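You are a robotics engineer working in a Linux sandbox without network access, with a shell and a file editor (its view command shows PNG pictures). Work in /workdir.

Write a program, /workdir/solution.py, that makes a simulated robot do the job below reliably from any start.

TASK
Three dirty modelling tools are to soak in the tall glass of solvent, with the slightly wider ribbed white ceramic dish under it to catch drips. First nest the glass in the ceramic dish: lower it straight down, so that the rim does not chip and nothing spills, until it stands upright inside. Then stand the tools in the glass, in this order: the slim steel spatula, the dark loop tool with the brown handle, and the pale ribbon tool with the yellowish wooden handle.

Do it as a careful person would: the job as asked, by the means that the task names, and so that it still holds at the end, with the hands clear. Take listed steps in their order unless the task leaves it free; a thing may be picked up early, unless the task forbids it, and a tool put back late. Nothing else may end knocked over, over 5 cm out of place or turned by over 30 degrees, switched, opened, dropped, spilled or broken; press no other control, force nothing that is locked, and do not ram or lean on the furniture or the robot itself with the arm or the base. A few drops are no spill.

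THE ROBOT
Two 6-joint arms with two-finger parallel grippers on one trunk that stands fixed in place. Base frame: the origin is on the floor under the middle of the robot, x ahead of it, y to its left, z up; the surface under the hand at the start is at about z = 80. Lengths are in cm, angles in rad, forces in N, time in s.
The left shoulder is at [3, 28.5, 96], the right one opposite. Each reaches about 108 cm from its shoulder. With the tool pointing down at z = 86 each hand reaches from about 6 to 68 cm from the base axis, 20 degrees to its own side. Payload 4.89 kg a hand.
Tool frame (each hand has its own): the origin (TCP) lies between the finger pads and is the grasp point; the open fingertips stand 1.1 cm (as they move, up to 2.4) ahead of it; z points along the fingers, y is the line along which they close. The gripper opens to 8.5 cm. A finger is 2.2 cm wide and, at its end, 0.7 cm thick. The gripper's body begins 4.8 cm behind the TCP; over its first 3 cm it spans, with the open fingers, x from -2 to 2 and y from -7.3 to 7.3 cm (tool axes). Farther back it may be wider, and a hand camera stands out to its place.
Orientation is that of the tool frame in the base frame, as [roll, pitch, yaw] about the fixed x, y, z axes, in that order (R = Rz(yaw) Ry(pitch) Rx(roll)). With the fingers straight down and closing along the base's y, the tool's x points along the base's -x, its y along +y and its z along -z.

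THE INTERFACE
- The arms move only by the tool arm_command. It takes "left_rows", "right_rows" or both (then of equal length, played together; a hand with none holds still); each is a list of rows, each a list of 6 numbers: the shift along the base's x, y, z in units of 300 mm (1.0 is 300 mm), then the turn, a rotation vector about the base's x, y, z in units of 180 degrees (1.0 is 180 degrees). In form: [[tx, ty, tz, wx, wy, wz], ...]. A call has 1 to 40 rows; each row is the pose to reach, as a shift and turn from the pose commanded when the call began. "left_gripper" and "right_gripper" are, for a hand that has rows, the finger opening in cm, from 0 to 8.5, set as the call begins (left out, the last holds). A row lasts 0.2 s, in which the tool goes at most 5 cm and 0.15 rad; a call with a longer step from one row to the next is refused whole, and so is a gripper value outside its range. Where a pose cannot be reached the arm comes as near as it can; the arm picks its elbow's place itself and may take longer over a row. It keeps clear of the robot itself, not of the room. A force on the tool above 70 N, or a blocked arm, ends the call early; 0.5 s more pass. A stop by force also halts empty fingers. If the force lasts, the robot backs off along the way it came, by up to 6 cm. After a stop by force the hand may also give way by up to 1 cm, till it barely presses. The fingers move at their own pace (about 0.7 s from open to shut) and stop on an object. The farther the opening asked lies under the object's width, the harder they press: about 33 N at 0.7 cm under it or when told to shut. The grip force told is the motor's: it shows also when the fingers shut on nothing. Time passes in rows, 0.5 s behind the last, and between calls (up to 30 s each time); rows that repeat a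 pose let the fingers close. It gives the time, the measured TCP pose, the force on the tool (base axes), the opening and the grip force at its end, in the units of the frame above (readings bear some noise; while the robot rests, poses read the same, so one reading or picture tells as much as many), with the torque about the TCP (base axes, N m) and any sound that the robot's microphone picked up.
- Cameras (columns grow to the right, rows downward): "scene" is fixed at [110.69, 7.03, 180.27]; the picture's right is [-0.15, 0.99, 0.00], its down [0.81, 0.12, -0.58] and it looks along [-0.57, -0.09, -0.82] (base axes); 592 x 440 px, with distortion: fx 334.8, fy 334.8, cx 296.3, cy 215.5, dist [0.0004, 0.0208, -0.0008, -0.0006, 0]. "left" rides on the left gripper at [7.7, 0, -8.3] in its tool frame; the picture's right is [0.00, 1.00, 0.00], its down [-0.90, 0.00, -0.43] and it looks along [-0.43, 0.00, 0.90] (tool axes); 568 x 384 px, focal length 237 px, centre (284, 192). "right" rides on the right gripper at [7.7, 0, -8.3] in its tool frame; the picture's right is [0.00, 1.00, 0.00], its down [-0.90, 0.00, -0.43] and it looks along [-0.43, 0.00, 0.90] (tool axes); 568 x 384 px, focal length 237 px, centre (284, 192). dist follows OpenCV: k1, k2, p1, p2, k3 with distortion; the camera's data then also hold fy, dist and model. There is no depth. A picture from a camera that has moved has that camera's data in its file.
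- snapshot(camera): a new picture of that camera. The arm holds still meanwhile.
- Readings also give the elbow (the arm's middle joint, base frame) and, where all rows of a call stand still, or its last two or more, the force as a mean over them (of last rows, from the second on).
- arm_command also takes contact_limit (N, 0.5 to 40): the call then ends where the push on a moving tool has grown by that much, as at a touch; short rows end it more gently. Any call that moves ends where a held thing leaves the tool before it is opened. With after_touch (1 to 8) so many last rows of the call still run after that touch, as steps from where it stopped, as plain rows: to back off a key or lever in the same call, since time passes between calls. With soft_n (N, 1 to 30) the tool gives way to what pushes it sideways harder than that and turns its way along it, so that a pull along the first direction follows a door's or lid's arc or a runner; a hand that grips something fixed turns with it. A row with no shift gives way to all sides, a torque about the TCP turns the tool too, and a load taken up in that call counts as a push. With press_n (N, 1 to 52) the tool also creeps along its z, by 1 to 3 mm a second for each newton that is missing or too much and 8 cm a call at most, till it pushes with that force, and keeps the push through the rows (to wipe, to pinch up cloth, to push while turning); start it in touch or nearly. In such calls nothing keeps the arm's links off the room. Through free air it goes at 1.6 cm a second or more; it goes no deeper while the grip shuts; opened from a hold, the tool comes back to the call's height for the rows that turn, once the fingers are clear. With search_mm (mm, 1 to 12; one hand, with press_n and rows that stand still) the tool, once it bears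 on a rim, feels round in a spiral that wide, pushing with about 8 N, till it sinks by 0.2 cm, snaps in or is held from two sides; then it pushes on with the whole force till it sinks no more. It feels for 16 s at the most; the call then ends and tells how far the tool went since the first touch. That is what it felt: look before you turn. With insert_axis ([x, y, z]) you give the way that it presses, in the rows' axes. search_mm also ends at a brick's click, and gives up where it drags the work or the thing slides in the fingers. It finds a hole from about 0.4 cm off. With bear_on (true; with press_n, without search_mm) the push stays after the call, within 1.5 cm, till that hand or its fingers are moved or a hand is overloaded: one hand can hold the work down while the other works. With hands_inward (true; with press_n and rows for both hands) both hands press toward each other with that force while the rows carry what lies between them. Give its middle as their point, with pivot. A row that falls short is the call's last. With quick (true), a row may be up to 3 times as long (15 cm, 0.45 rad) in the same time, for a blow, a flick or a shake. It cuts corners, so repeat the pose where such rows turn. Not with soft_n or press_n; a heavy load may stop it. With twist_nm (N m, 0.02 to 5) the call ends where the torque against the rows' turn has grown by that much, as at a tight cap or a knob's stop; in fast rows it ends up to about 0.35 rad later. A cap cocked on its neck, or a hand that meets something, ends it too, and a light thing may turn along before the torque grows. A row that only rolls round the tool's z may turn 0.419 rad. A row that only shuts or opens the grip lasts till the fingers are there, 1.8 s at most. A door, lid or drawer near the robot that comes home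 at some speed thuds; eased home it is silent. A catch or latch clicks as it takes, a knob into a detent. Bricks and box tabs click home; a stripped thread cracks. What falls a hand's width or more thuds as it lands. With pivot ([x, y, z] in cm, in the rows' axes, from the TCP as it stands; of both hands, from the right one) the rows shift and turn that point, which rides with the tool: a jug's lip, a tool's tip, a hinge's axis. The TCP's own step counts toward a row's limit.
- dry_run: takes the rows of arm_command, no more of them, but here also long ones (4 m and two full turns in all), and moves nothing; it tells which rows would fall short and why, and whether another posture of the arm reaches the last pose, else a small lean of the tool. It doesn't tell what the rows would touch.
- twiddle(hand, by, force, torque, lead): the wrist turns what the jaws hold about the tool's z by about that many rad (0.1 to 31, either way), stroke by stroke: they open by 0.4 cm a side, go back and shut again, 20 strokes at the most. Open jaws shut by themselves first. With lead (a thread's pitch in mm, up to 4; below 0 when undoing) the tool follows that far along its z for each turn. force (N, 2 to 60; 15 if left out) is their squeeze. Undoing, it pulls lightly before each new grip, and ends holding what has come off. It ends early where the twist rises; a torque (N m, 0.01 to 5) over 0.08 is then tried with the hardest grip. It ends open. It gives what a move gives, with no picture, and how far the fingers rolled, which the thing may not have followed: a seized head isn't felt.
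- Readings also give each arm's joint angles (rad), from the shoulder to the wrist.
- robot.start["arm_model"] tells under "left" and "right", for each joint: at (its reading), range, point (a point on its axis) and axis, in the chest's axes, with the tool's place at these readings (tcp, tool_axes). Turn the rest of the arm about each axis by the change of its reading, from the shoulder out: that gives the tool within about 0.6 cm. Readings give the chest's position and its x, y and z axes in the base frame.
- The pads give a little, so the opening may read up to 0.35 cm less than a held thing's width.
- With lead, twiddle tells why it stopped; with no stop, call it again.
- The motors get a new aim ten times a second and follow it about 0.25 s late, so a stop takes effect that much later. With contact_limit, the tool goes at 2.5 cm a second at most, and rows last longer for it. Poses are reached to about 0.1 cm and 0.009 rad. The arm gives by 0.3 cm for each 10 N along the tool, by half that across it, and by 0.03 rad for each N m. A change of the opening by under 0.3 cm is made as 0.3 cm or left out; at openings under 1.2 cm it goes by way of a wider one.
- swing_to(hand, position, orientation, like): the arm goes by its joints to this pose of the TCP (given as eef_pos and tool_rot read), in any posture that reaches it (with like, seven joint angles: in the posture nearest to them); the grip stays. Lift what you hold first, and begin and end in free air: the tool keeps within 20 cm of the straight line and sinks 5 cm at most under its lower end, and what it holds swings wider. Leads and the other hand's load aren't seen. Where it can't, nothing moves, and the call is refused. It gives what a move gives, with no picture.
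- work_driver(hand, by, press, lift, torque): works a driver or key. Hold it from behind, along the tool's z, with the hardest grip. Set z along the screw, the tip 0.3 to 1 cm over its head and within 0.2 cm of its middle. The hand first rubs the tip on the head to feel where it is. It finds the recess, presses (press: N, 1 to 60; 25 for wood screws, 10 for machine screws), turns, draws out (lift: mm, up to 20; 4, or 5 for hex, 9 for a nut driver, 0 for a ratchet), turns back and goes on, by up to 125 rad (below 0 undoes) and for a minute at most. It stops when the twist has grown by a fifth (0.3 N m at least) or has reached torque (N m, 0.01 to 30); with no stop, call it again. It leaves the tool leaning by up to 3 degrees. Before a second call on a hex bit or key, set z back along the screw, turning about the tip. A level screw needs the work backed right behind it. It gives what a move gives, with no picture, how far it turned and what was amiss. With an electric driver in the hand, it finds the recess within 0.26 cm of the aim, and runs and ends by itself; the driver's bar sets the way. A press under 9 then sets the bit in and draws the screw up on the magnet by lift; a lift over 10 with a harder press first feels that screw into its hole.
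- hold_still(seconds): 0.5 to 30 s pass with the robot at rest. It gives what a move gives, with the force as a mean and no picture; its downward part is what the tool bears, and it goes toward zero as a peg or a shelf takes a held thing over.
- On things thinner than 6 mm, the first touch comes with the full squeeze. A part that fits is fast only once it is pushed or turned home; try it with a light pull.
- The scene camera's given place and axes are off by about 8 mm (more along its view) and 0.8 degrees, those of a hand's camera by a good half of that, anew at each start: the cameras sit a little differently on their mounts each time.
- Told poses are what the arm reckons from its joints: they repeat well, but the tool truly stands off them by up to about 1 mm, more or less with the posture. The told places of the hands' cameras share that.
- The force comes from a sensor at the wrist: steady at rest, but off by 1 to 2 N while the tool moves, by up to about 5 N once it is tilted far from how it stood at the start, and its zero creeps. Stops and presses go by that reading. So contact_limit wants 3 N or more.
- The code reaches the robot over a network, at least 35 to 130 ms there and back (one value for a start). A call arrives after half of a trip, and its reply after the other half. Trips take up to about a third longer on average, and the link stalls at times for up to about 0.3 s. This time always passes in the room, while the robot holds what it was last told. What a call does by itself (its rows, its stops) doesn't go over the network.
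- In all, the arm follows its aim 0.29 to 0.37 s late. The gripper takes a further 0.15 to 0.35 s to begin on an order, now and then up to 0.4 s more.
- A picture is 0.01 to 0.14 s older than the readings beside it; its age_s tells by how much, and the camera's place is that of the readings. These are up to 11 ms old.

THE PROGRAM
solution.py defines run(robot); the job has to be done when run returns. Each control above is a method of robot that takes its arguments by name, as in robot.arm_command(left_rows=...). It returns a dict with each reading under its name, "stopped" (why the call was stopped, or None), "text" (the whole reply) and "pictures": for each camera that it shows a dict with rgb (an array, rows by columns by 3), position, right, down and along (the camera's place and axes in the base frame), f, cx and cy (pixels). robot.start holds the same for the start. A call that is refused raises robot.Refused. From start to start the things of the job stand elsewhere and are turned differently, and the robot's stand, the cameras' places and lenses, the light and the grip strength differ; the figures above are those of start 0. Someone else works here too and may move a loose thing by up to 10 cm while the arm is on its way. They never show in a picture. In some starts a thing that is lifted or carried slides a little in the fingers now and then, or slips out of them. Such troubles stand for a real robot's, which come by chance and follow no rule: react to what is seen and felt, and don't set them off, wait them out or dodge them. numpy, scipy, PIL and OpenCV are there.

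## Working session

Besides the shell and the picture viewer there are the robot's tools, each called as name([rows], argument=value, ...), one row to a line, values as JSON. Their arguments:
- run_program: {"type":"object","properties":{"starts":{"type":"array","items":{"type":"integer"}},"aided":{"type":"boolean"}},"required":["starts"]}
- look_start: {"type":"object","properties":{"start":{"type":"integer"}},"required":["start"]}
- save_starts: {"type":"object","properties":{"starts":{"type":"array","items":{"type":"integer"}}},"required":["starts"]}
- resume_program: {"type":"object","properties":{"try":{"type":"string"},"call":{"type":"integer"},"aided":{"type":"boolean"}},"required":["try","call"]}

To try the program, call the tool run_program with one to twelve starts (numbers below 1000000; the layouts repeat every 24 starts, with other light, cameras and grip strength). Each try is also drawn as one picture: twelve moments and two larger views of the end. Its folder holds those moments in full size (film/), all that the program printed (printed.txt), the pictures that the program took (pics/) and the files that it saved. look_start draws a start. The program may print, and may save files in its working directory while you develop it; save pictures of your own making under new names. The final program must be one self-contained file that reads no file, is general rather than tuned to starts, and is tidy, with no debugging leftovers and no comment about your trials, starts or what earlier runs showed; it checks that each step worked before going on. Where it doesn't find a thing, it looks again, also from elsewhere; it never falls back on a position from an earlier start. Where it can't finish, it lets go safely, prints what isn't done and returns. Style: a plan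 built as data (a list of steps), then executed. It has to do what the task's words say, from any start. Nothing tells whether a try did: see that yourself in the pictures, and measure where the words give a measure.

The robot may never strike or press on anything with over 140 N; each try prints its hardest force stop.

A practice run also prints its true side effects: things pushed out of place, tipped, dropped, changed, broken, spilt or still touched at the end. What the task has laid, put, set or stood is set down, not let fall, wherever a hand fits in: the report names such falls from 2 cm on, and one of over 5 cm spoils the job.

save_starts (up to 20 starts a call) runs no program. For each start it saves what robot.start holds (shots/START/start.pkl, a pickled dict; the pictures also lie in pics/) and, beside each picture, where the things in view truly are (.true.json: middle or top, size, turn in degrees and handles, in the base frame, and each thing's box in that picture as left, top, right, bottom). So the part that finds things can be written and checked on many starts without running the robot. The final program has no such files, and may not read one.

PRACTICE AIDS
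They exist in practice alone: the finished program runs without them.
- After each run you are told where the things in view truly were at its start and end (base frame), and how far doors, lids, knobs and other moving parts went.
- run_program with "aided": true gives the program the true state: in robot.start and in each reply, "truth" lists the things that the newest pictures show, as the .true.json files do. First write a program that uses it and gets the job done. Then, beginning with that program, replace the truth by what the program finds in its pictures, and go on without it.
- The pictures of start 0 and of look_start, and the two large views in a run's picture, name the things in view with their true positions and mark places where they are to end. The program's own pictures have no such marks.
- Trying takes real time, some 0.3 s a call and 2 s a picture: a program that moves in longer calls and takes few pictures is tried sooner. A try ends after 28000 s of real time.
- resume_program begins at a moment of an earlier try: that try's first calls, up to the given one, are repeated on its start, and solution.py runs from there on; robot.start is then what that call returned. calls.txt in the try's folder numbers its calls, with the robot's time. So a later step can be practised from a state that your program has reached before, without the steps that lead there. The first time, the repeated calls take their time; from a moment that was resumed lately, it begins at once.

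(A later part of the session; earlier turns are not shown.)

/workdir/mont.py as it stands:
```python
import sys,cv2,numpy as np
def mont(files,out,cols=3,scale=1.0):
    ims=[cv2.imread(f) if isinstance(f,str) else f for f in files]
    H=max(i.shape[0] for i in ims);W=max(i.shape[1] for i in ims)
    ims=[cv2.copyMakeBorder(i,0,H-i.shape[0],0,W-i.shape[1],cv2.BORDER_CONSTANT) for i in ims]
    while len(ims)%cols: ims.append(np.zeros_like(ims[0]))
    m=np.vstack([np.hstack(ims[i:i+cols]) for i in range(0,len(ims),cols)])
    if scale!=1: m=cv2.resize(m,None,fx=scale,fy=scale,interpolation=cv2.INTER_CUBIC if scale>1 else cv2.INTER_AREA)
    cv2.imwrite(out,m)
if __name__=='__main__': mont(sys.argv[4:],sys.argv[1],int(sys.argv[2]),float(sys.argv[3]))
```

View /workdir/v/a.png

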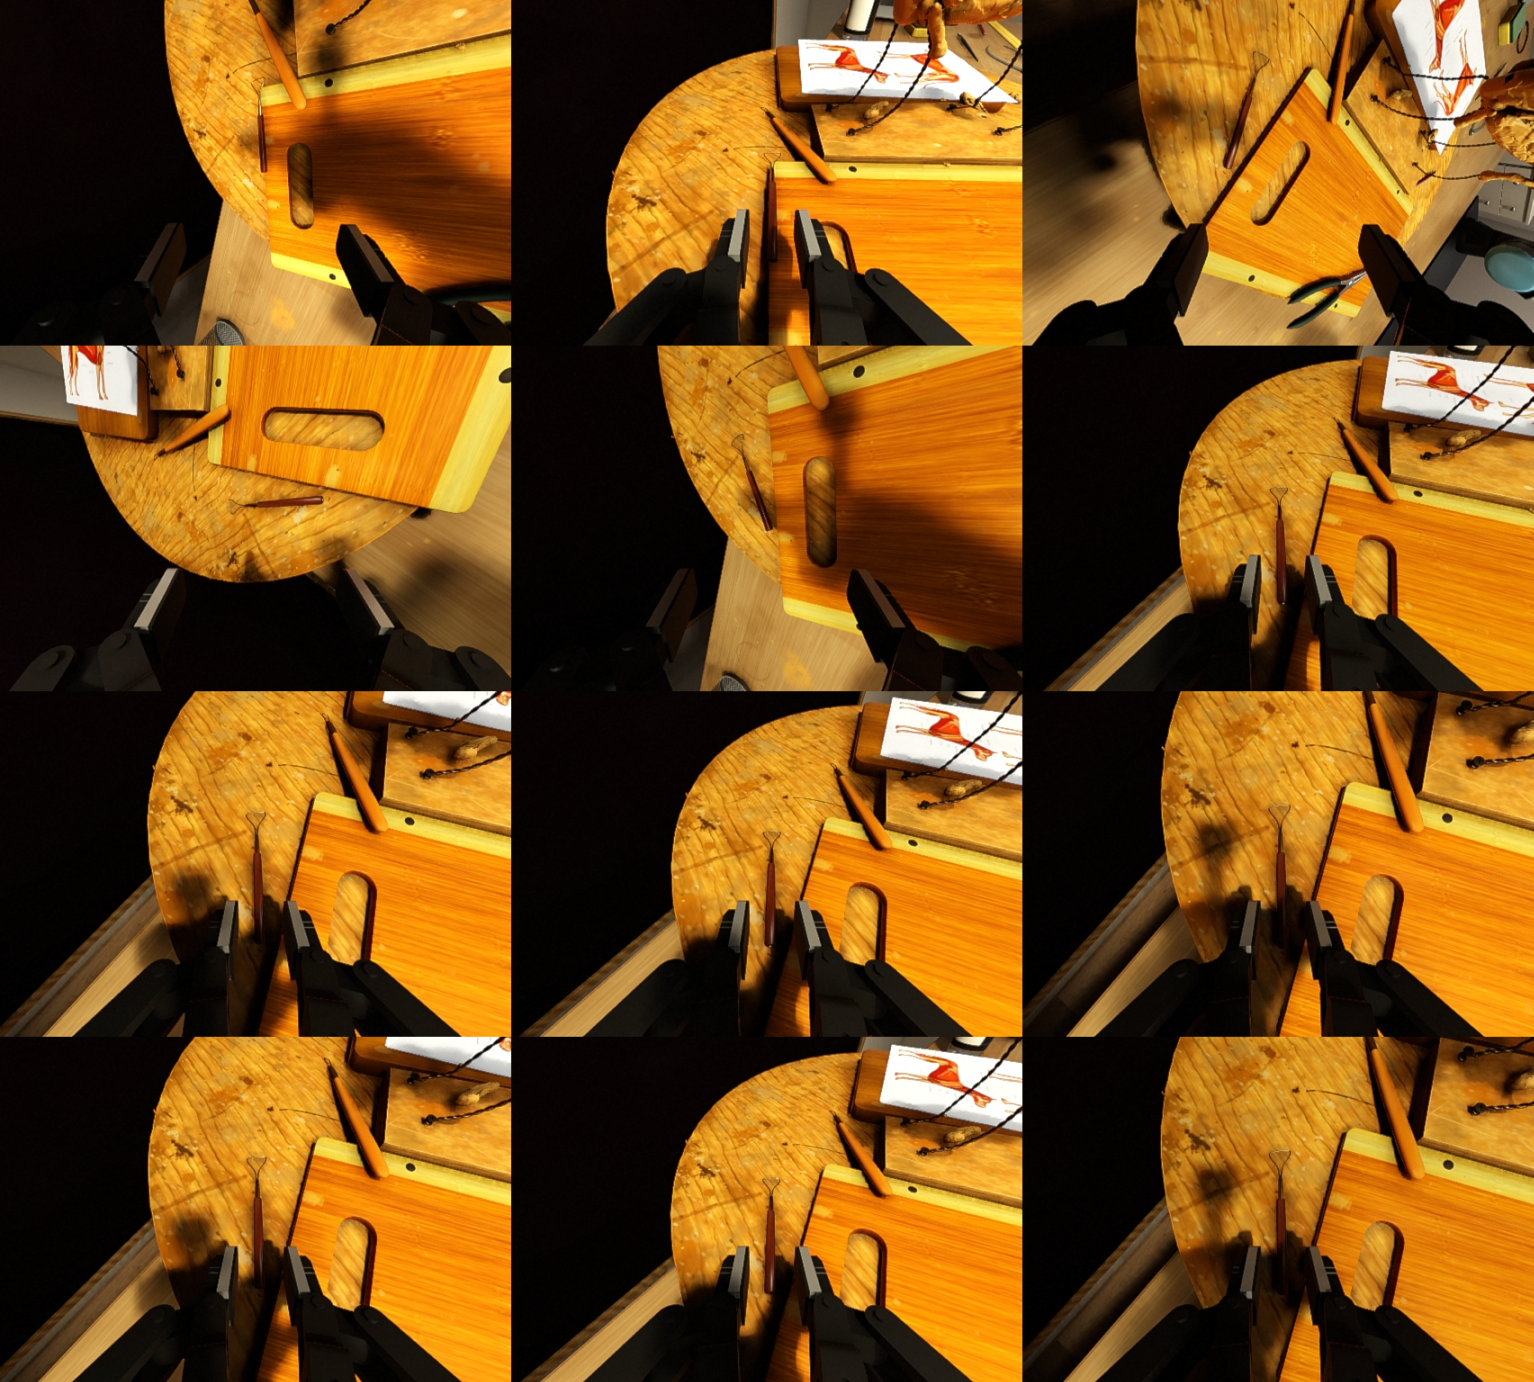

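View /workdir/v/b.png

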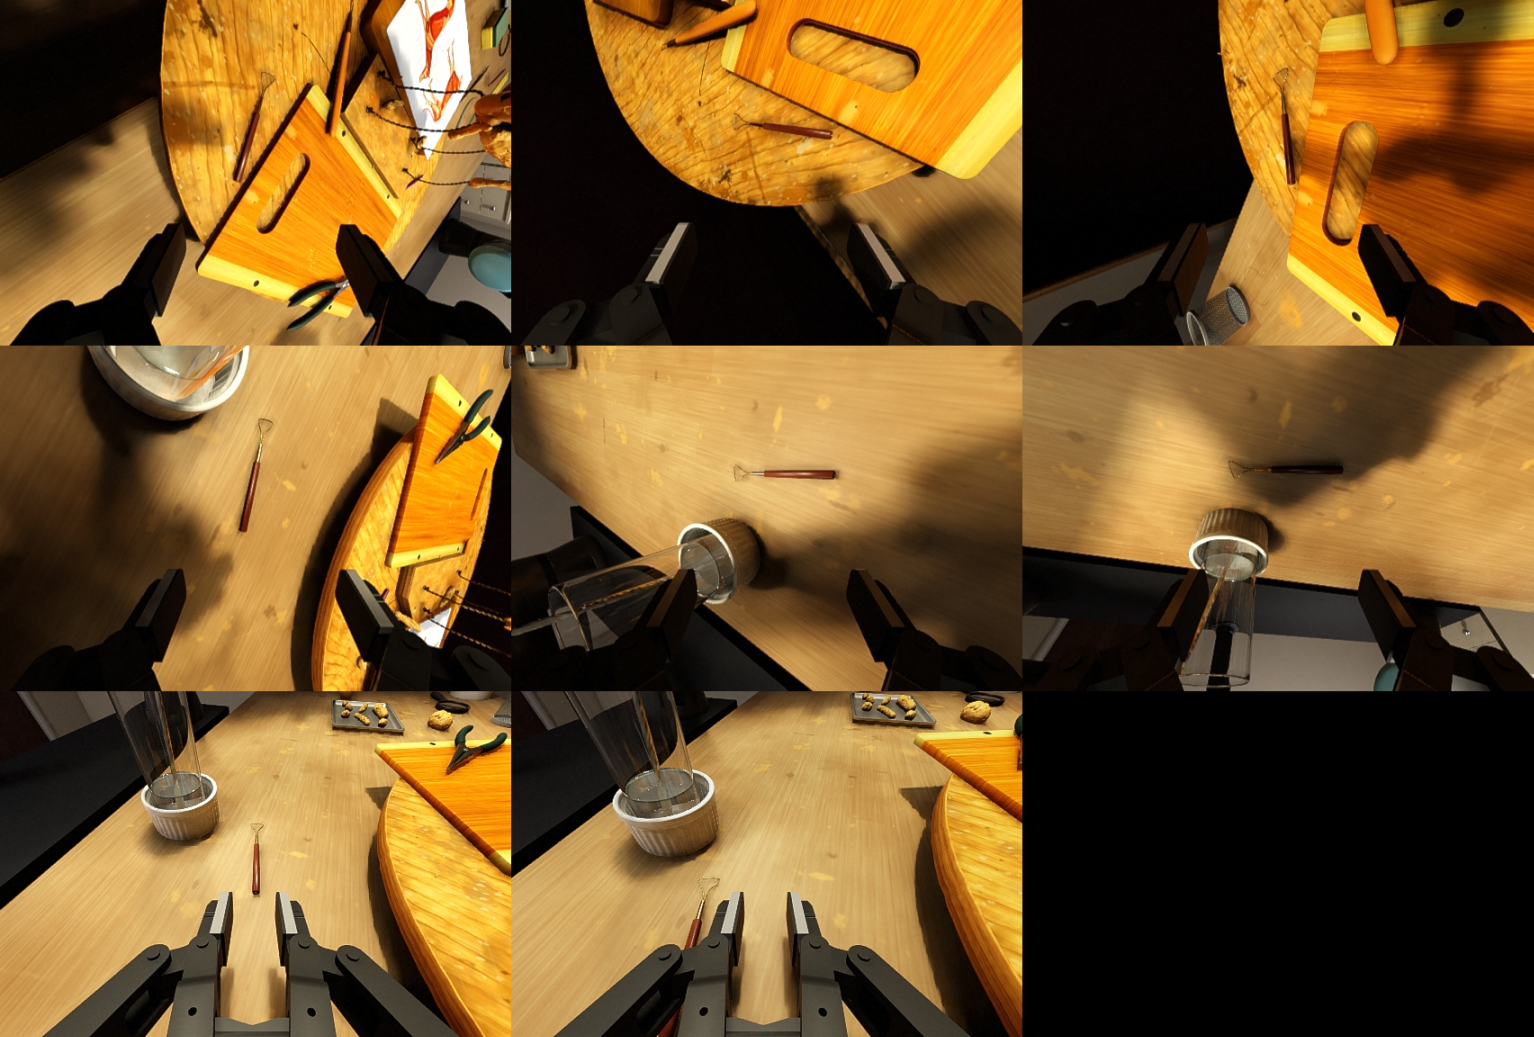

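```bash
cd /workdir && grep -v "pic \|MOVED clay\|fit_rod\|plan_insertion" runs/036_start1019/log.txt | cut -c1-230 | tail -48; cat exp6.py; sed -n 1,175p src/f_tool.py
```

```text
  762  893    aim  -> Grasp(left -1.3 lean 66 twist 0 aside 0.54)Rod(dark l butt [90.7  26.83 85.88] tip [94.42 16.38 86.34] 0.55) 
  766  898    feel  -> False (array([0.02, 0.04, 0.01]), [2.2, 0.8, -1.3], 0.0)
  766  898    aim  -> Grasp(left -1.3 lean 66 twist 0 aside 0.54)Rod(dark l butt [90.67 26.78 85.88] tip [94.55 16.39 86.34] 0.49) 
  767  900    feel  -> False (array([-0.02, -0.06, -0.04]), [2.4, 0.3, -0.5], 0.0)
  770  903    feel  -> True (array([-0.02, -0.04,  1.7 ]), [2.8, 0.4, -0.5], 0.0)
  773  909    feel  -> False (array([ 0.03, -0.02,  0.05]), [2.6, 0.6, -1.4], 0.0)
  777  915    feel  -> False (array([-0.05,  0.01, -0.04]), [1.9, 0.7, -0.4], 0.0)
  780  919   push_out  -> None 
  789  929     grip  -> 8.48 
  795  934       MOVED dark loop tool [93.5, 20.3, 85.8] -68.0 179 [85.3, 86.3]
  806  956    examine  -> Rod(dark l butt [91.42 25.36 86.28] tip [95.34 14.99 85.85] 0.62) ('guess', 'Rod(dark l butt [90.83 26.72 86.52] tip [94.82 16.36 86.34] 0.54)', 'TRUE [93.5, 20.3, 85.8] yaw -68.0 tilt 179 z [85.3, 86.3]'
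  806  957   plan_grasp  -> Grasp(left 1.4 lean 60 twist 0 aside 0.00)Rod(dark l butt [91.42 25.36 86.28] tip [95.34 14.99 85.85] 0.62) 
  824  972    grip  -> 2.68 
  824  973    aim  -> Grasp(left 1.4 lean 60 twist 0 aside 0.00)Rod(dark l butt [91.52 25.64 86.29] tip [95.44 15.26 85.85] 0.47) 
  828  976    feel  -> False (array([0.06, 0.03, 0.07]), [2.3, 0.6, -1.0], 2.68)
  828  977    aim  -> Grasp(left 1.4 lean 60 twist 0 aside 0.00)Rod(dark l butt [91.46 25.34 86.28] tip [95.59 15.04 85.84] 0.46) 
  830  979    feel  -> False (array([-0.08, -0.01, -0.03]), [2.0, 0.9, -1.0], 2.68)
  832  982    feel  -> True (array([-0.04,  0.01,  1.88]), [1.8, 0.3, 0.5], 2.68)
  834  993    grip  -> 0.00 
  837 1007    grip  -> 2.68 
  839 1010 PRINT Trying to loop: the fingers did not close on the dark loop tool.
  848 1019     grip  -> 8.53 
  866 1045    examine  -> Rod(dark l butt [91.48 25.39 86.14] tip [95.04 14.88 86.3 ] 0.60) ('guess', 'Rod(dark l butt [91.42 25.36 86.52] tip [95.34 14.98 86.24] 0.62)', 'TRUE [93.5, 20.3, 85.8] yaw -68.0 tilt 179 z [85.3, 86.3]'
  866 1045   plan_push  -> Grasp(left -1.3 lean 66 twist 0 aside 0.44)Rod(dark l butt [91.48 25.39 86.14] tip [95.04 14.88 86.3 ] 0.60) 
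  881 1058    grip  -> 0.00 
  881 1059    aim  -> Grasp(left -1.3 lean 66 twist 0 aside 0.44)Rod(dark l butt [91.24 25.51 86.14] tip [95.12 15.11 86.3 ] 0.53) 
  886 1063    feel  -> False (array([ 0.05, -0.03,  0.  ]), [1.9, 1.0, -1.1], 0.0)
  886 1063    aim  -> Grasp(left -1.3 lean 66 twist 0 aside 0.44)Rod(dark l butt [91.55 25.06 86.14] tip [95.74 14.78 86.3 ] 0.46) 
  887 1065    feel  -> False (array([-0.09,  0.  ,  0.06]), [2.2, 1.1, -0.6], 0.0)
  890 1070    feel  -> True (array([-0.01,  0.03,  1.42]), [2.5, 0.9, -0.8], 0.0)
  894 1076    feel  -> False (array([ 0.04, -0.04,  0.02]), [2.2, 0.6, -0.8], 0.0)
  898 1082    feel  -> False (array([0.01, 0.01, 0.02]), [2.2, 0.3, -0.7], 0.0)
  901 1086   push_out  -> None 
  910 1095     grip  -> 8.48 
  916 1101       MOVED dark loop tool [94.2, 18.7, 85.8] -69.0 179 [85.3, 86.3]
  927 1122    examine  -> Rod(dark l butt [92.35 23.61 85.74] tip [95.71 13.05 86.34] 0.57) ('guess', 'Rod(dark l butt [91.48 25.39 86.5 ] tip [95.04 14.88 86.33] 0.60)', 'TRUE [94.2, 18.7, 85.8] yaw -69.0 tilt 179 z [85.3, 86.3]'
  927 1124   plan_grasp  -> Grasp(left 1.4 lean 60 twist 0 aside 0.00)Rod(dark l butt [92.35 23.61 85.74] tip [95.71 13.05 86.34] 0.57) 
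  945 1139    grip  -> 2.68 
  945 1139    aim  -> Grasp(left 1.4 lean 60 twist 0 aside 0.00)Rod(dark l butt [92.49 23.6  85.74] tip [96.03 13.1  86.34] 0.48) 
  949 1143    feel  -> False (array([-0.03, -0.04,  0.02]), [2.1, 0.1, -0.7], 2.68)
  949 1143    aim  -> Grasp(left 1.4 lean 60 twist 0 aside 0.00)Rod(dark l butt [92.36 23.26 85.76] tip [96.5  12.97 86.35] 0.47) 
  951 1147    feel  -> False (array([-0.02,  0.  ,  0.08]), [2.9, 1.3, 0.8], 2.68)
  953 1150    feel  -> True (array([-0.03,  0.01,  2.28]), [2.8, 0.5, -0.1], 2.68)
  955 1159    grip  -> 0.00 
  958 1167    grip  -> 2.68 
  960 1170 PRINT Trying to loop: the fingers did not close on the dark loop tool.
  968 1176   grip  -> 8.53 
  968 1176 PRINT Not done: loop.


_AM = {'left': {'at': [0.20804, 0.04328, 0.0, 1.41249, 1.45613, 1.57062, 0.20735], 'range': [[-2.96706, 2.96706], [-1.65806, 1.95477], [0.0, 0.0], [0.03491, 2.86234], [-1.15192, 4.76475], [-2.96706, 2.96706], [-3.05433, 3.05433]], 'point': [[6.0, 42.0, 0.0], [3.15, 28.5, 0.0], [3.15, 28.5, 0.0], [7.66, 40.93, 42.46], [45.76, 32.89, 46.96], [43.14, 20.46, 46.96], [52.92, 18.4, 36.96]], 'axis': [[0.0, 0.0, -1.0], [0.2066, 0.9784, 0.0], [0.0, 0.0, 0.0], [0.2066, 0.9784, 0.0], [-0.2066, -0.9784, 0.0], [0.9784, -0.2066, 0.0003], [-0.0003, 0.0002, 1.0]], 'slides': [False, False, False, False, False, False, False], 'tcp': [52.93, 18.39, 22.76], 'tool_axes': [[-1.0, 0.0008, -0.0003], [0.0008, 1.0, -0.0002], [0.0003, -0.0002, -1.0]]}, 'right': {'at': [0.085, -0.06144, 0.0, 1.40394, 1.34321, 1.57045, 0.0857], 'range': [[-2.96706, 2.96706], [-1.65806, 1.95477], [0.0, 0.0], [0.03491, 2.86234], [-1.15192, 4.76475], [-2.96706, 2.96706], [-3.05433, 3.05433]], 'point': [[6.0, -42.0, 0.0], [4.83, -28.25, 0.0], [4.83, -28.25, 0.0], [3.34, -41.52, 42.42], [41.38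, -38.28, 51.29], [40.3, -25.63, 51.29], [50.28, -24.78, 41.3]], 'axis': [[0.0, 0.0, 1.0], [-0.0849, 0.9964, 0.0], [0.0, 0.0, 0.0], [-0.0849, 0.9964, 0.0], [0.0849, -0.9964, 0.0], [-0.9964, -0.0849, -0.0007], [0.0007, 0.0004, -1.0]], 'slides': [False, False, False, False, False, False, False], 'tcp': [50.29, -24.77, 27.1], 'tool_axes': [[-1.0, 0.0008, -0.0007], [0.0008, 1.0, 0.0004], [0.0007, 0.0004, -1.0]]}}
_ai = Arm.__init__
def _arm(self, start, hand):
    if 'arm_model' not in start: start = dict(start, arm_model=_AM)
    _ai(self, start, hand)
Arm.__init__ = _arm
def _up(job):
    for h in HANDS:
        p, R = job.body.pose(h)
        if p[2] < 105: job.body.move(h, p + UP * 10); job.body.move(h, np.r_[p[0] - 15, p[1] + 10, 125]); job.body.grip(h, FULL_OPEN)
def _nested(job):
    job.room.settle_glass(job.room.rims[DISH]); job.locate(GLASS); job.stands(SPATULA)
PLAN[:] = [("up", _up, (), 1), ("survey", Job.survey, (), 2), ("nested", _nested, (), 1), ("loop", Job.stand_tool, (LOOP_TOOL,), 4), PLAN[-1]]


# ---------------------------------------------------------------- finding the tools

@dataclass(frozen=True)
class Finish:
    """A surface's tone and its tolerances. Yellowness fades with the light; a rare finish is not seen near by."""
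    tone: tuple
    tolerance: tuple
    fading: float = 0.0
    rare: bool = False

    def match(self, tones):
        off = tones - np.float32(self.tone)
        off[..., 2] -= self.fading * off[..., 0]
        off /= np.float32(self.tolerance)
        return 1 / (1 + 0.25 * np.einsum("...k,...k", off, off) ** 2)


@dataclass(frozen=True)
class Part:
    """A stretch of a tool, measured from its butt. With a weight below 0 it must not look like this."""
    start: float
    length: int
    radius: float
    finish: Finish
    weight: float


@dataclass(frozen=True)
class Tool:
    name: str
    length: float
    handle: float         # its length
    parts: tuple
    sure: float           # a score that no other thing reaches
    grips: tuple          # where it may be held, from the butt, best first
    lean: float           # the hand's best lean for that, in degrees
    widths: tuple         # least and greatest opening while it is held
    firm: tuple           # the same for a grip out of which it can neither roll nor be squeezed
    release: float        # the opening that lets it go
    tip_radius: float
    two_ended: bool = False
    oval: bool = False
    blurred_parts: tuple = ()         # how it looks from afar, where that differs
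    wire: tuple = ()                  # the corners of a flat wire loop: from the butt, off the axis
    held_parts: tuple = ()            # its outline where it hangs from the hand, in any light
    standing_parts: tuple = ()        # how its upper end looks where it stands in the glass
    standing_sure: float = 0.0        # a score that the glass does not reach without it


ANY = Finish((5.5, 0.2, 0.2), (9, 9, 9))
STEEL = Finish((5.8, 0.08, 0.08), (9, 0.08, 0.08), rare=True)
BROWN = Finish((5.05, 0.45, 0.115), (0.65, 0.11, 0.042), 0.05, rare=True)
BLURRED_BROWN = Finish((4.95, 0.47, 0.17), (0.5, 0.07, 0.05), rare=True)
PALE_WOOD = Finish((5.85, 0.31, 0.26), (1.0, 0.065, 0.05))
DULL_METAL = Finish((5.5, 0.22, 0.18), (1.1, 0.2, 0.1))
FERRULE = Finish((4.7, 0.35, 0.18), (0.9, 0.18, 0.1))
DARK = Finish((4.0, 0.4, 0.1), (0.9, 0.4, 0.2))
UPRIGHT_BROWN = Finish((4.8, 0.40, 0.15), (0.9, 0.17, 0.08))
UPRIGHT_WOOD = Finish((5.4, 0.41, 0.23), (1.3, 0.11, 0.08))

SPATULA = Tool(
    "steel spatula", 16.0, 16.0,
    (Part(0.0, 5, 0.25, STEEL, 0.3), Part(5.0, 6, 0.25, STEEL, 0.4), Part(11.0, 5, 0.25, STEEL, 0.3),
     Part(-1.2, 1, 0.25, STEEL, -0.6), Part(16.2, 1, 0.25, STEEL, -0.6)),
    sure=0.62, grips=(5.0, 4.3), lean=56, widths=(0.2, 0.9), firm=(0.45, 0.9), release=1.25, tip_radius=0.45,
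    two_ended=True,
    held_parts=(Part(6.0, 6, 0.25, ANY, 0.3), Part(12.0, 3, 0.3, ANY, 0.3), Part(14.9, 1, 0.25, ANY, 0.4),
                Part(16.1, 1, 0.25, ANY, -0.8)),
    standing_parts=(Part(0.1, 2, 0.25, ANY, 0.5), Part(2.6, 5, 0.25, ANY, 0.5), Part(-1.4, 1, 0.25, ANY, -0.7)),
    standing_sure=0.52)
LOOP_TOOL = Tool(
    "dark loop tool", 11.1, 7.05,
    (Part(0.05, 3, 0.42, BROWN, 0.35), Part(3.05, 4, 0.42, BROWN, 0.4), Part(7.4, 1, 0.17, DULL_METAL, 0.25),
     Part(-1.2, 1, 0.42, BROWN, -0.7), Part(9.0, 1, 0.42, BROWN, -0.7), Part(11.3, 2, 0.2, ANY, -0.4)),
    sure=0.44, grips=(1.4, 1.9), lean=66, widths=(0.35, 1.2), firm=(0.68, 1.0), release=1.35, tip_radius=0.9,
    blurred_parts=(Part(0.05, 3, 0.42, BLURRED_BROWN, 0.45), Part(3.05, 4, 0.42, BLURRED_BROWN, 0.55),
                   Part(-1.2, 1, 0.42, BLURRED_BROWN, -0.7), Part(8.6, 1, 0.42, BLURRED_BROWN, -0.7)),
    held_parts=(Part(3.0, 3, 0.42, DARK, 0.35), Part(6.0, 1, 0.42, DARK, 0.45), Part(7.3, 1, 0.17, ANY, 0.2),
                Part(7.2, 1, 0.42, DARK, -0.8), Part(9.7, 2, 0.42, ANY, -0.5)),
    standing_parts=(Part(0.1, 3, 0.42, UPRIGHT_BROWN, 0.6), Part(3.1, 3, 0.42, ANY, 0.4),
                    Part(-1.4, 1, 0.42, ANY, -0.7)),
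    standing_sure=0.48,
    wire=((9.7, 0.3), (10.7, 0.85), (11.0, 0.6), (11.0, -0.6), (10.7, -0.85), (9.7, -0.3)))
RIBBON_TOOL = Tool(
    "pale ribbon tool", 15.9, 12.5,
    (Part(0.3, 7, 0.63, PALE_WOOD, 0.35), Part(7.5, 5, 0.46, PALE_WOOD, 0.3), Part(12.7, 2, 0.3, FERRULE, 0.35),
     Part(-1.1, 1, 0.6, PALE_WOOD, -0.2), Part(11.4, 1, 0.3, FERRULE, -0.6), Part(15.4, 1, 0.3, FERRULE, -0.5)),
    sure=0.53, grips=(2.0, 3.0, 4.0), lean=54, widths=(0.45, 1.7), firm=(0.72, 0.9), release=1.9, tip_radius=0.4,
    oval=True,
    held_parts=(Part(4.5, 4, 0.6, ANY, 0.3), Part(8.5, 4, 0.45, ANY, 0.3), Part(13.6, 1, 0.3, DARK, 0.4),
                Part(14.8, 1, 0.3, DARK, -0.6), Part(16.0, 1, 0.3, ANY, -0.5)),
    standing_parts=(Part(0.1, 3, 0.63, UPRIGHT_WOOD, 0.6), Part(3.1, 4, 0.63, ANY, 0.4),
                    Part(-1.4, 1, 0.63, ANY, -0.7)),
    standing_sure=0.45)

TONE_STEPS = np.float32([0.15, 0.03, 0.03])       # differences in tone that just catch the eye
USUAL_LIGHT, DEEP_SHADE = 5.8, 4.6
TOP_CELL = 0.2


def across(radius):
    """Where to sample across a rod: the ground near by, its flank, three places on it, and so on out."""
    half = np.array([0.5 * radius, radius + 0.25, radius + 1.1])
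    return np.r_[-half[::-1], 0.0, half]


def rod_evidence(tones, finish):
    """How much seven tones taken across a rod (first axis) look like one, from 0 to 1."""
    left, on, right = tones[1], (tones[2] + tones[3] + tones[4]) / 3, tones[5]
    offset, span = (on - left) / TONE_STEPS, (right - left) / TONE_STEPS
    share = np.clip(np.einsum("...k,...k", offset, span) / (np.einsum("...k,...k", span, span) + 1e-3), 0, 1)
    offset -= share[..., None] * span
    contrast = np.einsum("...k,...k", offset, offset) ** 0.75
    evidence = contrast / (contrast + 2.0)
    if not finish.rare:
        return evidence * finish.match(on)
    alike = [finish.match(tone) for tone in (tones[0], *tones[2:5], tones[6])]
    return (evidence * (alike[1] + 2 * alike[2] + alike[3]) / 4
            * (1 - np.maximum(alike[0], alike[4]) + 0.55 * np.minimum(alike[0], alike[4])))


def tool_score(parts, evidences):
    score = 1.0
    for part, evidence in zip(parts, evidences):
        score = score * ((evidence + 0.02) ** part.weight if part.weight > 0 else 1 + part.weight * evidence)
    return score


@dataclass(frozen=True)
class Rod:
    """Where a tool is: its butt, the direction from there to its tip, and how well that was seen."""
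    tool: Tool
    butt: np.ndarray
    axis: np.ndarray
    score: float = 0.0

    def at(self, distance):
        return self.butt + np.multiply.outer(distance, self.axis)

    @property
    def middle(self):
        return self.at(self.tool.length / 2)

    @property
    def tip(self):
        return self.at(self.tool.length)

    @property
    def left(self):
        return np.cross(UP, self.axis)

    @property
    def on_table(self):
        return self.middle[2] < TABLE_Z + 1.2

    def underside(self, distance):
        return self.at(distance) - UP * self.tool.parts[0].radius

    def swung(self, pivot, angle):
        """The tool turned about the upright through a place on it."""
        axis = turn(UP * angle) @ self.axis
        return replace(self, butt=self.at(pivot) - pivot * axis, axis=axis)

    def reversed(self):
        """The tool the other way round, with its handle where it was."""
        return replace(self, butt=self.at(self.tool.handle), axis=-self.axis)

    def carried(self, p, R):
        """From a hand's frame into the room."""
        return replace(self, butt=p + R @ self.butt, axis=R @ self.axis)

    def seen_from(self, p, R):
        """From the room into a hand's frame."""
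```

```bash
cd /workdir && cat src/e_map.py; for s in 1027 1031; do ls runs/048_start$s/pics | grep png | sed -n 33,70p | tr '\n' ' '; echo; done
```

```text
# ---------------------------------------------------------------- the shape of the bench

SWEEP = np.arange(TABLE_Z - 1.5, TABLE_Z + 34, 0.5)


def sweep(picture, partners):
    """Surface points for every other pixel (NaN where unsure), from the height at which pictures agree."""
    def texture(p):
        image = np.log(cv2.GaussianBlur(p.grey, (0, 0), 0.9) + 10)
        return np.where(p.free > 0, image, np.nan).astype(np.float32)

    def mean(image):
        return cv2.sepFilter2D(image, -1, window, window)

    def lens(p):
        return np.array([[p.f, 0, p.centre[0]], [0, p.f, p.centre[1]], [0, 0, 1]]) @ p.axes.T

    def agreement(partner, image, z):
        plane = np.eye(3) + np.outer(picture.position - partner.position, UP) / (z - picture.position[2])
        warped = cv2.warpPerspective(image, lens(partner) @ plane @ to_rays, own.shape[::-1],
                                     flags=cv2.INTER_LINEAR | cv2.WARP_INVERSE_MAP, borderValue=np.nan)
        centre = mean(warped)
        spread = mean(warped * warped) - centre ** 2
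        return np.nan_to_num((mean(warped * own) - centre * own_mean) / np.sqrt((spread + 5e-5) * (own_spread + 5e-5)))

    window = np.float32([1, 2, 3, 3, 3, 2, 1]) / 15
    own, textures = texture(picture)[::2, ::2], [(partner, texture(partner)) for partner in partners]
    own_mean = mean(own)
    own_spread = mean(own * own) - own_mean ** 2
    to_rays = np.linalg.inv(lens(picture)) @ np.diag([2, 2, 1])
    score = np.array([np.sort([agreement(*pair, z) for pair in textures], axis=0)[-2:].mean(axis=0) for z in SWEEP])
    best = np.clip(score.argmax(axis=0), 1, len(SWEEP) - 2)
    below, peak, above = (np.take_along_axis(score, best[None] + k, 0)[0] for k in (-1, 0, 1))
    z = SWEEP[best] + 0.25 * np.clip((above - below) / np.maximum(2 * peak - above - below, 1e-4), -1, 1)
    rival = np.max(score, axis=0, initial=-1, where=[np.abs(level - z) > 2.5 for level in SWEEP])
    pixels = 2.0 * np.stack(np.meshgrid(np.arange(own.shape[1]), np.arange(own.shape[0])), axis=-1)
    points = picture.on_level(pixels, z)
    points[(peak < 0.6) | (1 - peak > 0.7 * (1 - rival)) | (picture.rays(pixels)[..., 2] > -0.45)] = np.nan
    return np.float32(points)


def surface_points(pictures):
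    """The points on which the sweeps of several pictures agree."""
    def partners(p):
        rest = [o for o in pictures if np.linalg.norm(o.position - p.position) > 4]
        return sorted(rest, key=lambda o: np.linalg.norm(o.position - p.position))[:4]

    sweeps = [sweep(p, partners(p)) for p in pictures]
    cloud = []
    for points in sweeps:
        points = points[np.isfinite(points[..., 2])]
        votes = np.zeros(len(points))
        for witness, theirs in zip(pictures, sweeps):
            column, row = np.round(np.clip(witness.project(points) / 2, -1, 999)).astype(int).T
            inside = (column >= 0) & (row >= 0) & (column < theirs.shape[1]) & (row < theirs.shape[0])
            behind = np.full(len(points), np.nan)
            behind[inside] = points[inside, 2] - theirs[row[inside], column[inside], 2]
            votes += (np.abs(behind) < 0.7) - 0.5 * (behind > 2.5)
        cloud.append(points[votes >= 2])
    return np.vstack(cloud)


class Bench:
    """What things can lie on (a height map) and how far each place is from anything solid."""

    LOW, HIGH, CELL = np.array([12.0, -75.0, 78.0]), np.array([120.0, 80.0, 122.0]), 0.5
    BERTH = 3.0           # how much more room a wary move leaves to things that stand up
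    GRAIN = 0.01          # distances are kept as whole multiples of this

    def __init__(self, cloud):
        counts = np.zeros(np.int32((self.HIGH - self.LOW) / self.CELL), np.uint16)
        inside = np.all((cloud > self.LOW) & (cloud < self.HIGH), axis=1)
        np.add.at(counts, tuple(np.int32((cloud[inside] - self.LOW) / self.CELL).T), 1)
        self.heights = self.LOW[2] + self.CELL * (np.arange(counts.shape[2]) + 0.5)
        self.ground, seen = self.lowest_layer(counts)
        self.extent = ndimage.binary_fill_holes(cv2.morphologyEx(np.uint8(seen), cv2.MORPH_CLOSE, np.ones((25, 25))))
        counts *= self.above(1.8)
        tall = self.clumped(counts)
        solid = ndimage.maximum_filter1d(tall, 4, axis=2, origin=-2) | self.props(tall)
        to_ground, to_things = self.clearance(self.above(0)), self.clearance(~solid)
        self.free = [np.minimum(to_ground, to_things - round(berth / self.GRAIN)) for berth in (0, self.BERTH)]

    def above(self, height):
        """The cells that are more than so high over the ground."""
        return self.heights > self.ground[..., None] + height

    @staticmethod
    def clumped(counts):
        """The cells whose points belong to a clump that is too big to be noise."""
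        clumps, _ = ndimage.label(ndimage.correlate(counts, np.ones((3, 3, 3))) > 2, np.ones((3, 3, 3)))
        kept = np.logical_and(clumps, counts)
        kept[kept] = (np.bincount(clumps[kept], counts[kept]) > 250)[clumps[kept]]
        return kept

    def clearance(self, free):
        """How far each cell is from the nearest one that is not free, found layer by layer and then upward."""
        squares, rises = np.empty(free.shape, np.int16), np.arange(-40, 41)[None]
        for layer in range(free.shape[2]):
            level = cv2.distanceTransform(np.uint8(free[..., layer]), cv2.DIST_L2, cv2.DIST_MASK_PRECISE)
            squares[..., layer] = np.round(level.clip(0, 40) ** 2)
        for slab in squares:
            nearest = ndimage.grey_erosion(slab, structure=-rises ** 2, mode="nearest")
            slab[:] = np.round(self.CELL / self.GRAIN * np.sqrt(nearest))
        return squares

    def props(self, tall):
        """Room for legs too thin to be seen, under and round whatever seems to hover near the ground."""
        hovering = tall & self.above(4) & ~self.above(13)
        under = np.logical_or.accumulate(hovering[..., ::-1], axis=2)[..., ::-1]
        disc = cv2.getStructuringElement(cv2.MORPH_ELLIPSE, (7, 7))
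        return ndimage.binary_dilation(under, disc[..., None]) & ~self.above(9)

    def lowest_layer(self, counts):
        """The median height of the low points round each cell; gaps take after their neighbours."""
        low = np.cumsum(ndimage.uniform_filter(np.float32(counts[..., self.heights < TABLE_Z + 10]), (3, 3, 1)), axis=2)
        median = self.heights[0] + self.CELL * (np.clip(
            (low[..., -1:] / 2 - low[..., :-1]) / (np.diff(low, axis=2) + 1e-6), 0, 1).sum(axis=2) + 0.5)
        seen = ndimage.binary_opening(low[..., -1] > 0.8, np.ones((3, 3)))
        nearest = ndimage.distance_transform_edt(~seen, return_distances=False, return_indices=True)
        ground = ndimage.median_filter(median[tuple(nearest)], 7)
        return np.float32(np.where(ground < TABLE_Z + 0.6, TABLE_Z, ground)), seen

    def cells(self, points):
        return np.moveaxis((points - self.LOW[:points.shape[-1]]) / self.CELL - 0.5, -1, 0)

    def height(self, points):
        points = np.asarray(points)
        return ndimage.map_coordinates(self.ground, self.cells(points[..., :2].reshape(-1, 2)),
                                       order=1, mode="nearest").reshape(points.shape[:-1])

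    def covers(self, points):
        return ndimage.map_coordinates(self.extent, self.cells(points[..., :2]), order=0)

    def distance(self, points, wary=False):
        inside = np.clip(points, self.LOW, self.HIGH)
        grains = ndimage.map_coordinates(self.free[wary], self.cells(inside), float, order=1, mode="nearest")
        return self.GRAIN * grains - self.CELL / 2 + np.maximum(points[..., 2] - self.HIGH[2], 0)

    def in_sight(self, eye, points):
        """Whether nothing solid stands between the eye and each point."""
        toward = unit(eye - points)
        return np.all([self.distance(points + toward * reach) > 0.6 for reach in np.arange(3.0, 30.0, 2.0)], axis=0)
073_left.png 078_right.png 080_right.png 086_left.png 088_left.png 090_left.png 094_left.png 098_left.png 099_right.png 108_left.png 110_left.png 114_left.png 116_left.png 118_left.png 121_left.png 124_left.png 127_left.png 128_right.png 138_right.png 140_right.png 146_left.png 148_left.png 150_left.png 156_left.png 160_left.png 161_right.png 163_left.png 164_right.png 171_right.png 174_right.png 176_right.png 178_right.png 180_right.png 184_right.png 186_right.png 188_right.png 192_right.png 194_right.png 
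072_left.png 077_left.png 079_left.png 085_right.png 087_right.png 089_right.png 093_right.png 097_right.png 099_right.png 100_left.png 103_right.png 104_left.png 113_left.png 115_left.png 120_right.png 123_right.png 125_right.png 130_right.png 133_right.png 137_right.png 138_left.png 140_right.png 141_left.png 150_left.png 152_left.png 158_right.png 161_right.png 163_right.png 166_right.png 169_right.png 170_left.png 173_right.png 174_left.png 182_left.png 184_left.png 186_left.png 189_left.png 191_left.png 
```

```bash
cd /workdir && P=runs/048_start1031/pics; Q=runs/048_start1027/pics; python3 mont.py v/a.png 4 0.7 $P/099_right.png $P/100_left.png $P/103_right.png $P/104_left.png $P/137_right.png $P/138_left.png $P/140_right.png $P/141_left.png $P/169_right.png $P/170_left.png $P/173_right.png $P/174_left.png $Q/098_left.png $Q/099_right.png $Q/127_left.png $Q/128_right.png $Q/160_left.png $Q/161_right.png $Q/163_left.png $Q/164_right.png
```

```text
(no output)
```

View /workdir/v/a.png

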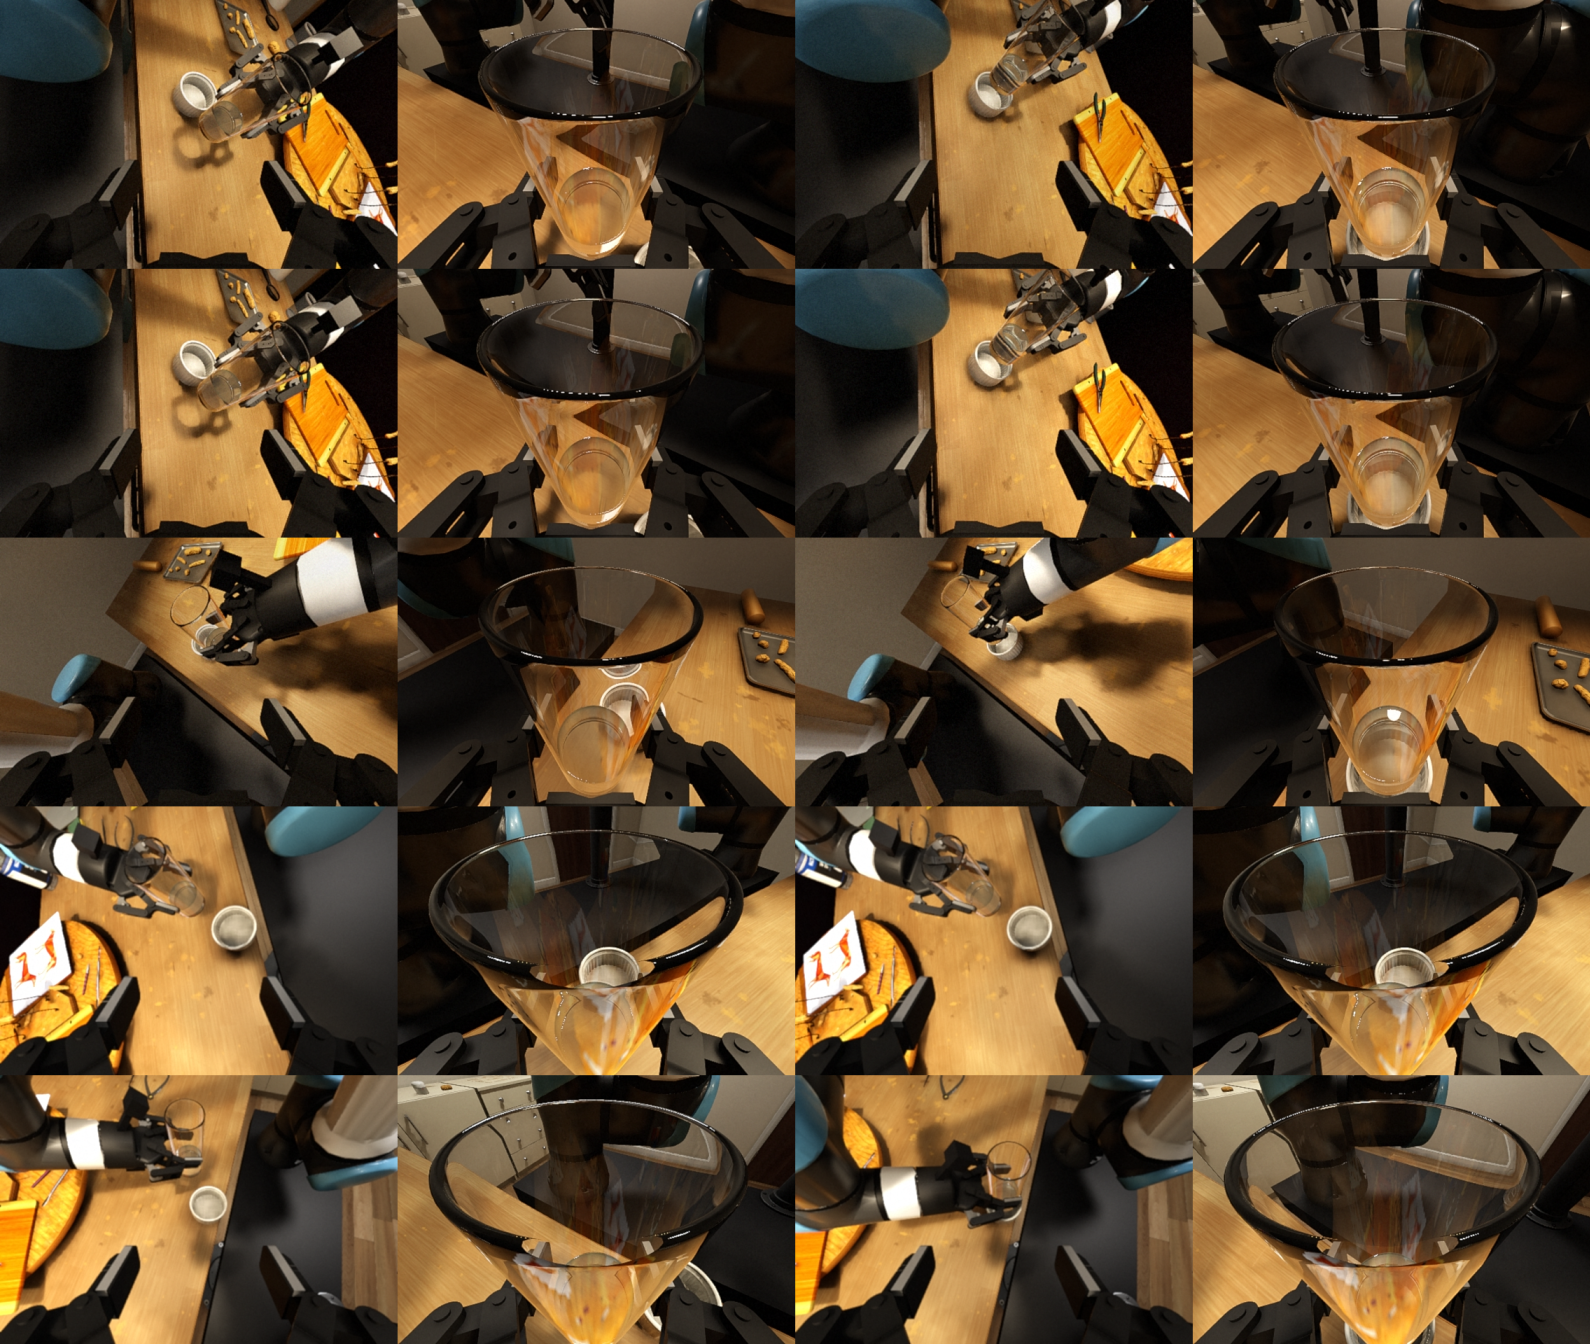

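```bash
cd /workdir && cat src/c_cam.py | sed -n 1,80p; cat runs/048_start1031/pics/100_left.json; ls runs | tr '\n' ' '
```

```text
# ---------------------------------------------------------------- the hand cameras

CAMERA_AT = np.array([7.7, 0.0, -8.3])       # in the tool frame
CAMERA_AXES = unit([[0, 1, 0], [-0.9026, 0, -0.4305], [-0.4305, 0, 0.9026]]).T
BENCH_COLOUR = np.array([150.0, 105.0, 55.0])


class Camera:
    """What the survey learns of a hand's camera: how it sits (turn, then shift) and its colour cast."""

    def __init__(self):
        self.mount = np.zeros(6)
        self.cast = np.ones(3)


class Picture:
    """A hand camera's picture, with a mask (free) of where the robot is not in the way."""

    def __init__(self, camera, data, robot_balls):
        self.camera, self.mount = camera, camera.mount
        self.rgb = np.uint8(data["rgb"])[..., :3]
        self.told_axes = np.column_stack([data["right"], data["down"], data["along"]])
        self.told_position = np.array(data["position"], float)
        self.f, self.centre = data["f"], np.array([data["cx"], data["cy"]]) - 0.5
        self.robot_balls = robot_balls
        self.free = self.clear_of(robot_balls, 0.3 if self.mount.any() else 0.9)

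    @property
    def axes(self):
        return self.told_axes @ turn(self.mount[:3])

    @property
    def position(self):
        return self.told_position + self.told_axes @ self.mount[3:]

    @property
    def grey(self):
        return self.rgb @ np.float32([0.3, 0.5, 0.2])

    @property
    @functools.lru_cache(maxsize=7)
    def tones(self):
        """Lightness (as a logarithm), redness and yellowness of each pixel."""
        red, green, blue = np.moveaxis(self.rgb / self.camera.cast, -1, 0)
        total = red + green + blue + 15
        return np.float32(np.stack([np.log(total), (red - green) / total, (green - blue) / total], axis=-1))

    def rays(self, pixels):
        local = (np.asarray(pixels, float) - self.centre) / self.f
        return unit(np.concatenate([local, np.ones_like(local[..., :1])], axis=-1)) @ self.axes.T

    def project(self, points):
        local = (points - self.position) @ self.axes
        return self.centre + self.f * local[..., :2] / np.maximum(local[..., 2:], 1e-3)

    def on_level(self, pixels, z):
        """Where the pixels' rays meet the height z."""
        rays = self.rays(pixels)
        reach = (z - self.position[2]) / np.minimum(rays[..., 2], -1e-3)
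        return self.position + rays * reach[..., None]

    def clear_of(self, balls, margin):
        """A mask of the pixels that show none of these balls."""
        height, width, _ = self.rgb.shape
        rays = self.rays(np.stack(np.meshgrid(np.arange(0.5, width, 2), np.arange(0.5, height, 2)), axis=-1))
        offsets, radii = balls[:, :3] - self.position, balls[:, 3] + margin
        gaps = np.linalg.norm(offsets, axis=1)
        ahead = offsets @ self.axes[:, 2] > radii
        hit = np.float32(rays) @ np.float32(offsets[ahead].T) > np.sqrt(gaps[ahead] ** 2 - radii[ahead] ** 2)
        return cv2.resize((~hit.any(axis=-1)).astype(np.uint8), (width, height), interpolation=cv2.INTER_NEAREST)

    def sample(self, image, points):
        """The image's values at these places in the room, and where the picture does show them."""
        pixels = self.project(points).reshape(-1, 2)
        rows = np.resize(pixels, (len(pixels) // 1024 + 1, 1024, 2)).astype(np.float32)
        values = cv2.remap(image, rows, None, cv2.INTER_LINEAR, borderMode=cv2.BORDER_REPLICATE)
        seen = cv2.remap(self.free, rows, None, cv2.INTER_NEAREST)
        shape = points.shape[:-1]
        return (values.reshape(-1, *image.shape[2:])[:len(pixels)].reshape(shape + image.shape[2:]),
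                seen.ravel()[:len(pixels)].reshape(shape) > 0)
{"position": [34.37, 23.05, 104.67], "right": [-0.5, 0.866, 0.001], "down": [0.6169, 0.3569, -0.7015], "along": [-0.6078, -0.3501, -0.7127], "f": 237.3, "cx": 284.0, "cy": 192.0, "age_s": 0.045}003_start4 004_start0 005_start0 006_start1 006_start2 006_start3 006_start4 006_start5 006_start6 006_start7 006_start8 007_start7 008_start8 009_start3 010_start0 010_start1 010_start10 010_start2 010_start3 010_start9 011_start0 011_start1 011_start11 011_start12 011_start13 011_start14 012_start0 012_start7 013_start0 013_start7 014_start12 014_start14 014_start2 014_start3 014_start5 014_start9 015_start0 015_start1 016_start11 016_start14 016_start19 016_start4 017_start4 018_start4 019_start11 019_start122 019_start127 019_start130 019_start137 019_start143 019_start19 019_start4 020_start48 020_start49 020_start51 020_start53 020_start54 020_start56 020_start57 020_start60 021_start60 022_start60 023_start60 024_start49 025_start49 026_start60 027_start60 028_start60 029_start49 030_start37 030_start38 030_start39 030_start40 030_start51 030_start60 031_start26 031_start28 031_start38 031_start40 031_start42 031_start44 031_start45 031_start46 032_start17 032_start23 032_start28 032_start48 033_start13 033_start14 033_start7 033_start9 034_start1000 034_start1001 034_start1002 034_start1003 034_start1004 034_start1005 034_start1006 034_start1007 034_start1008 034_start1009 034_start1010 034_start1011 035_start1012 035_start1013 035_start1014 035_start1015 035_start1016 035_start1017 035_start1018 035_start1019 035_start1020 035_start1021 035_start1022 035_start1023 036_start1019 037_start1019 038_start1019 039_start1019 040_start1019 041_start1019 042_start1019 043_start1019 044_start1019 045_start1019 046_start1014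 047_start1003 047_start1014 048_start1024 048_start1025 048_start1026 048_start1027 048_start1028 048_start1029 048_start1030 048_start1031 048_start1032 048_start1033 048_start1034 048_start1035 
```

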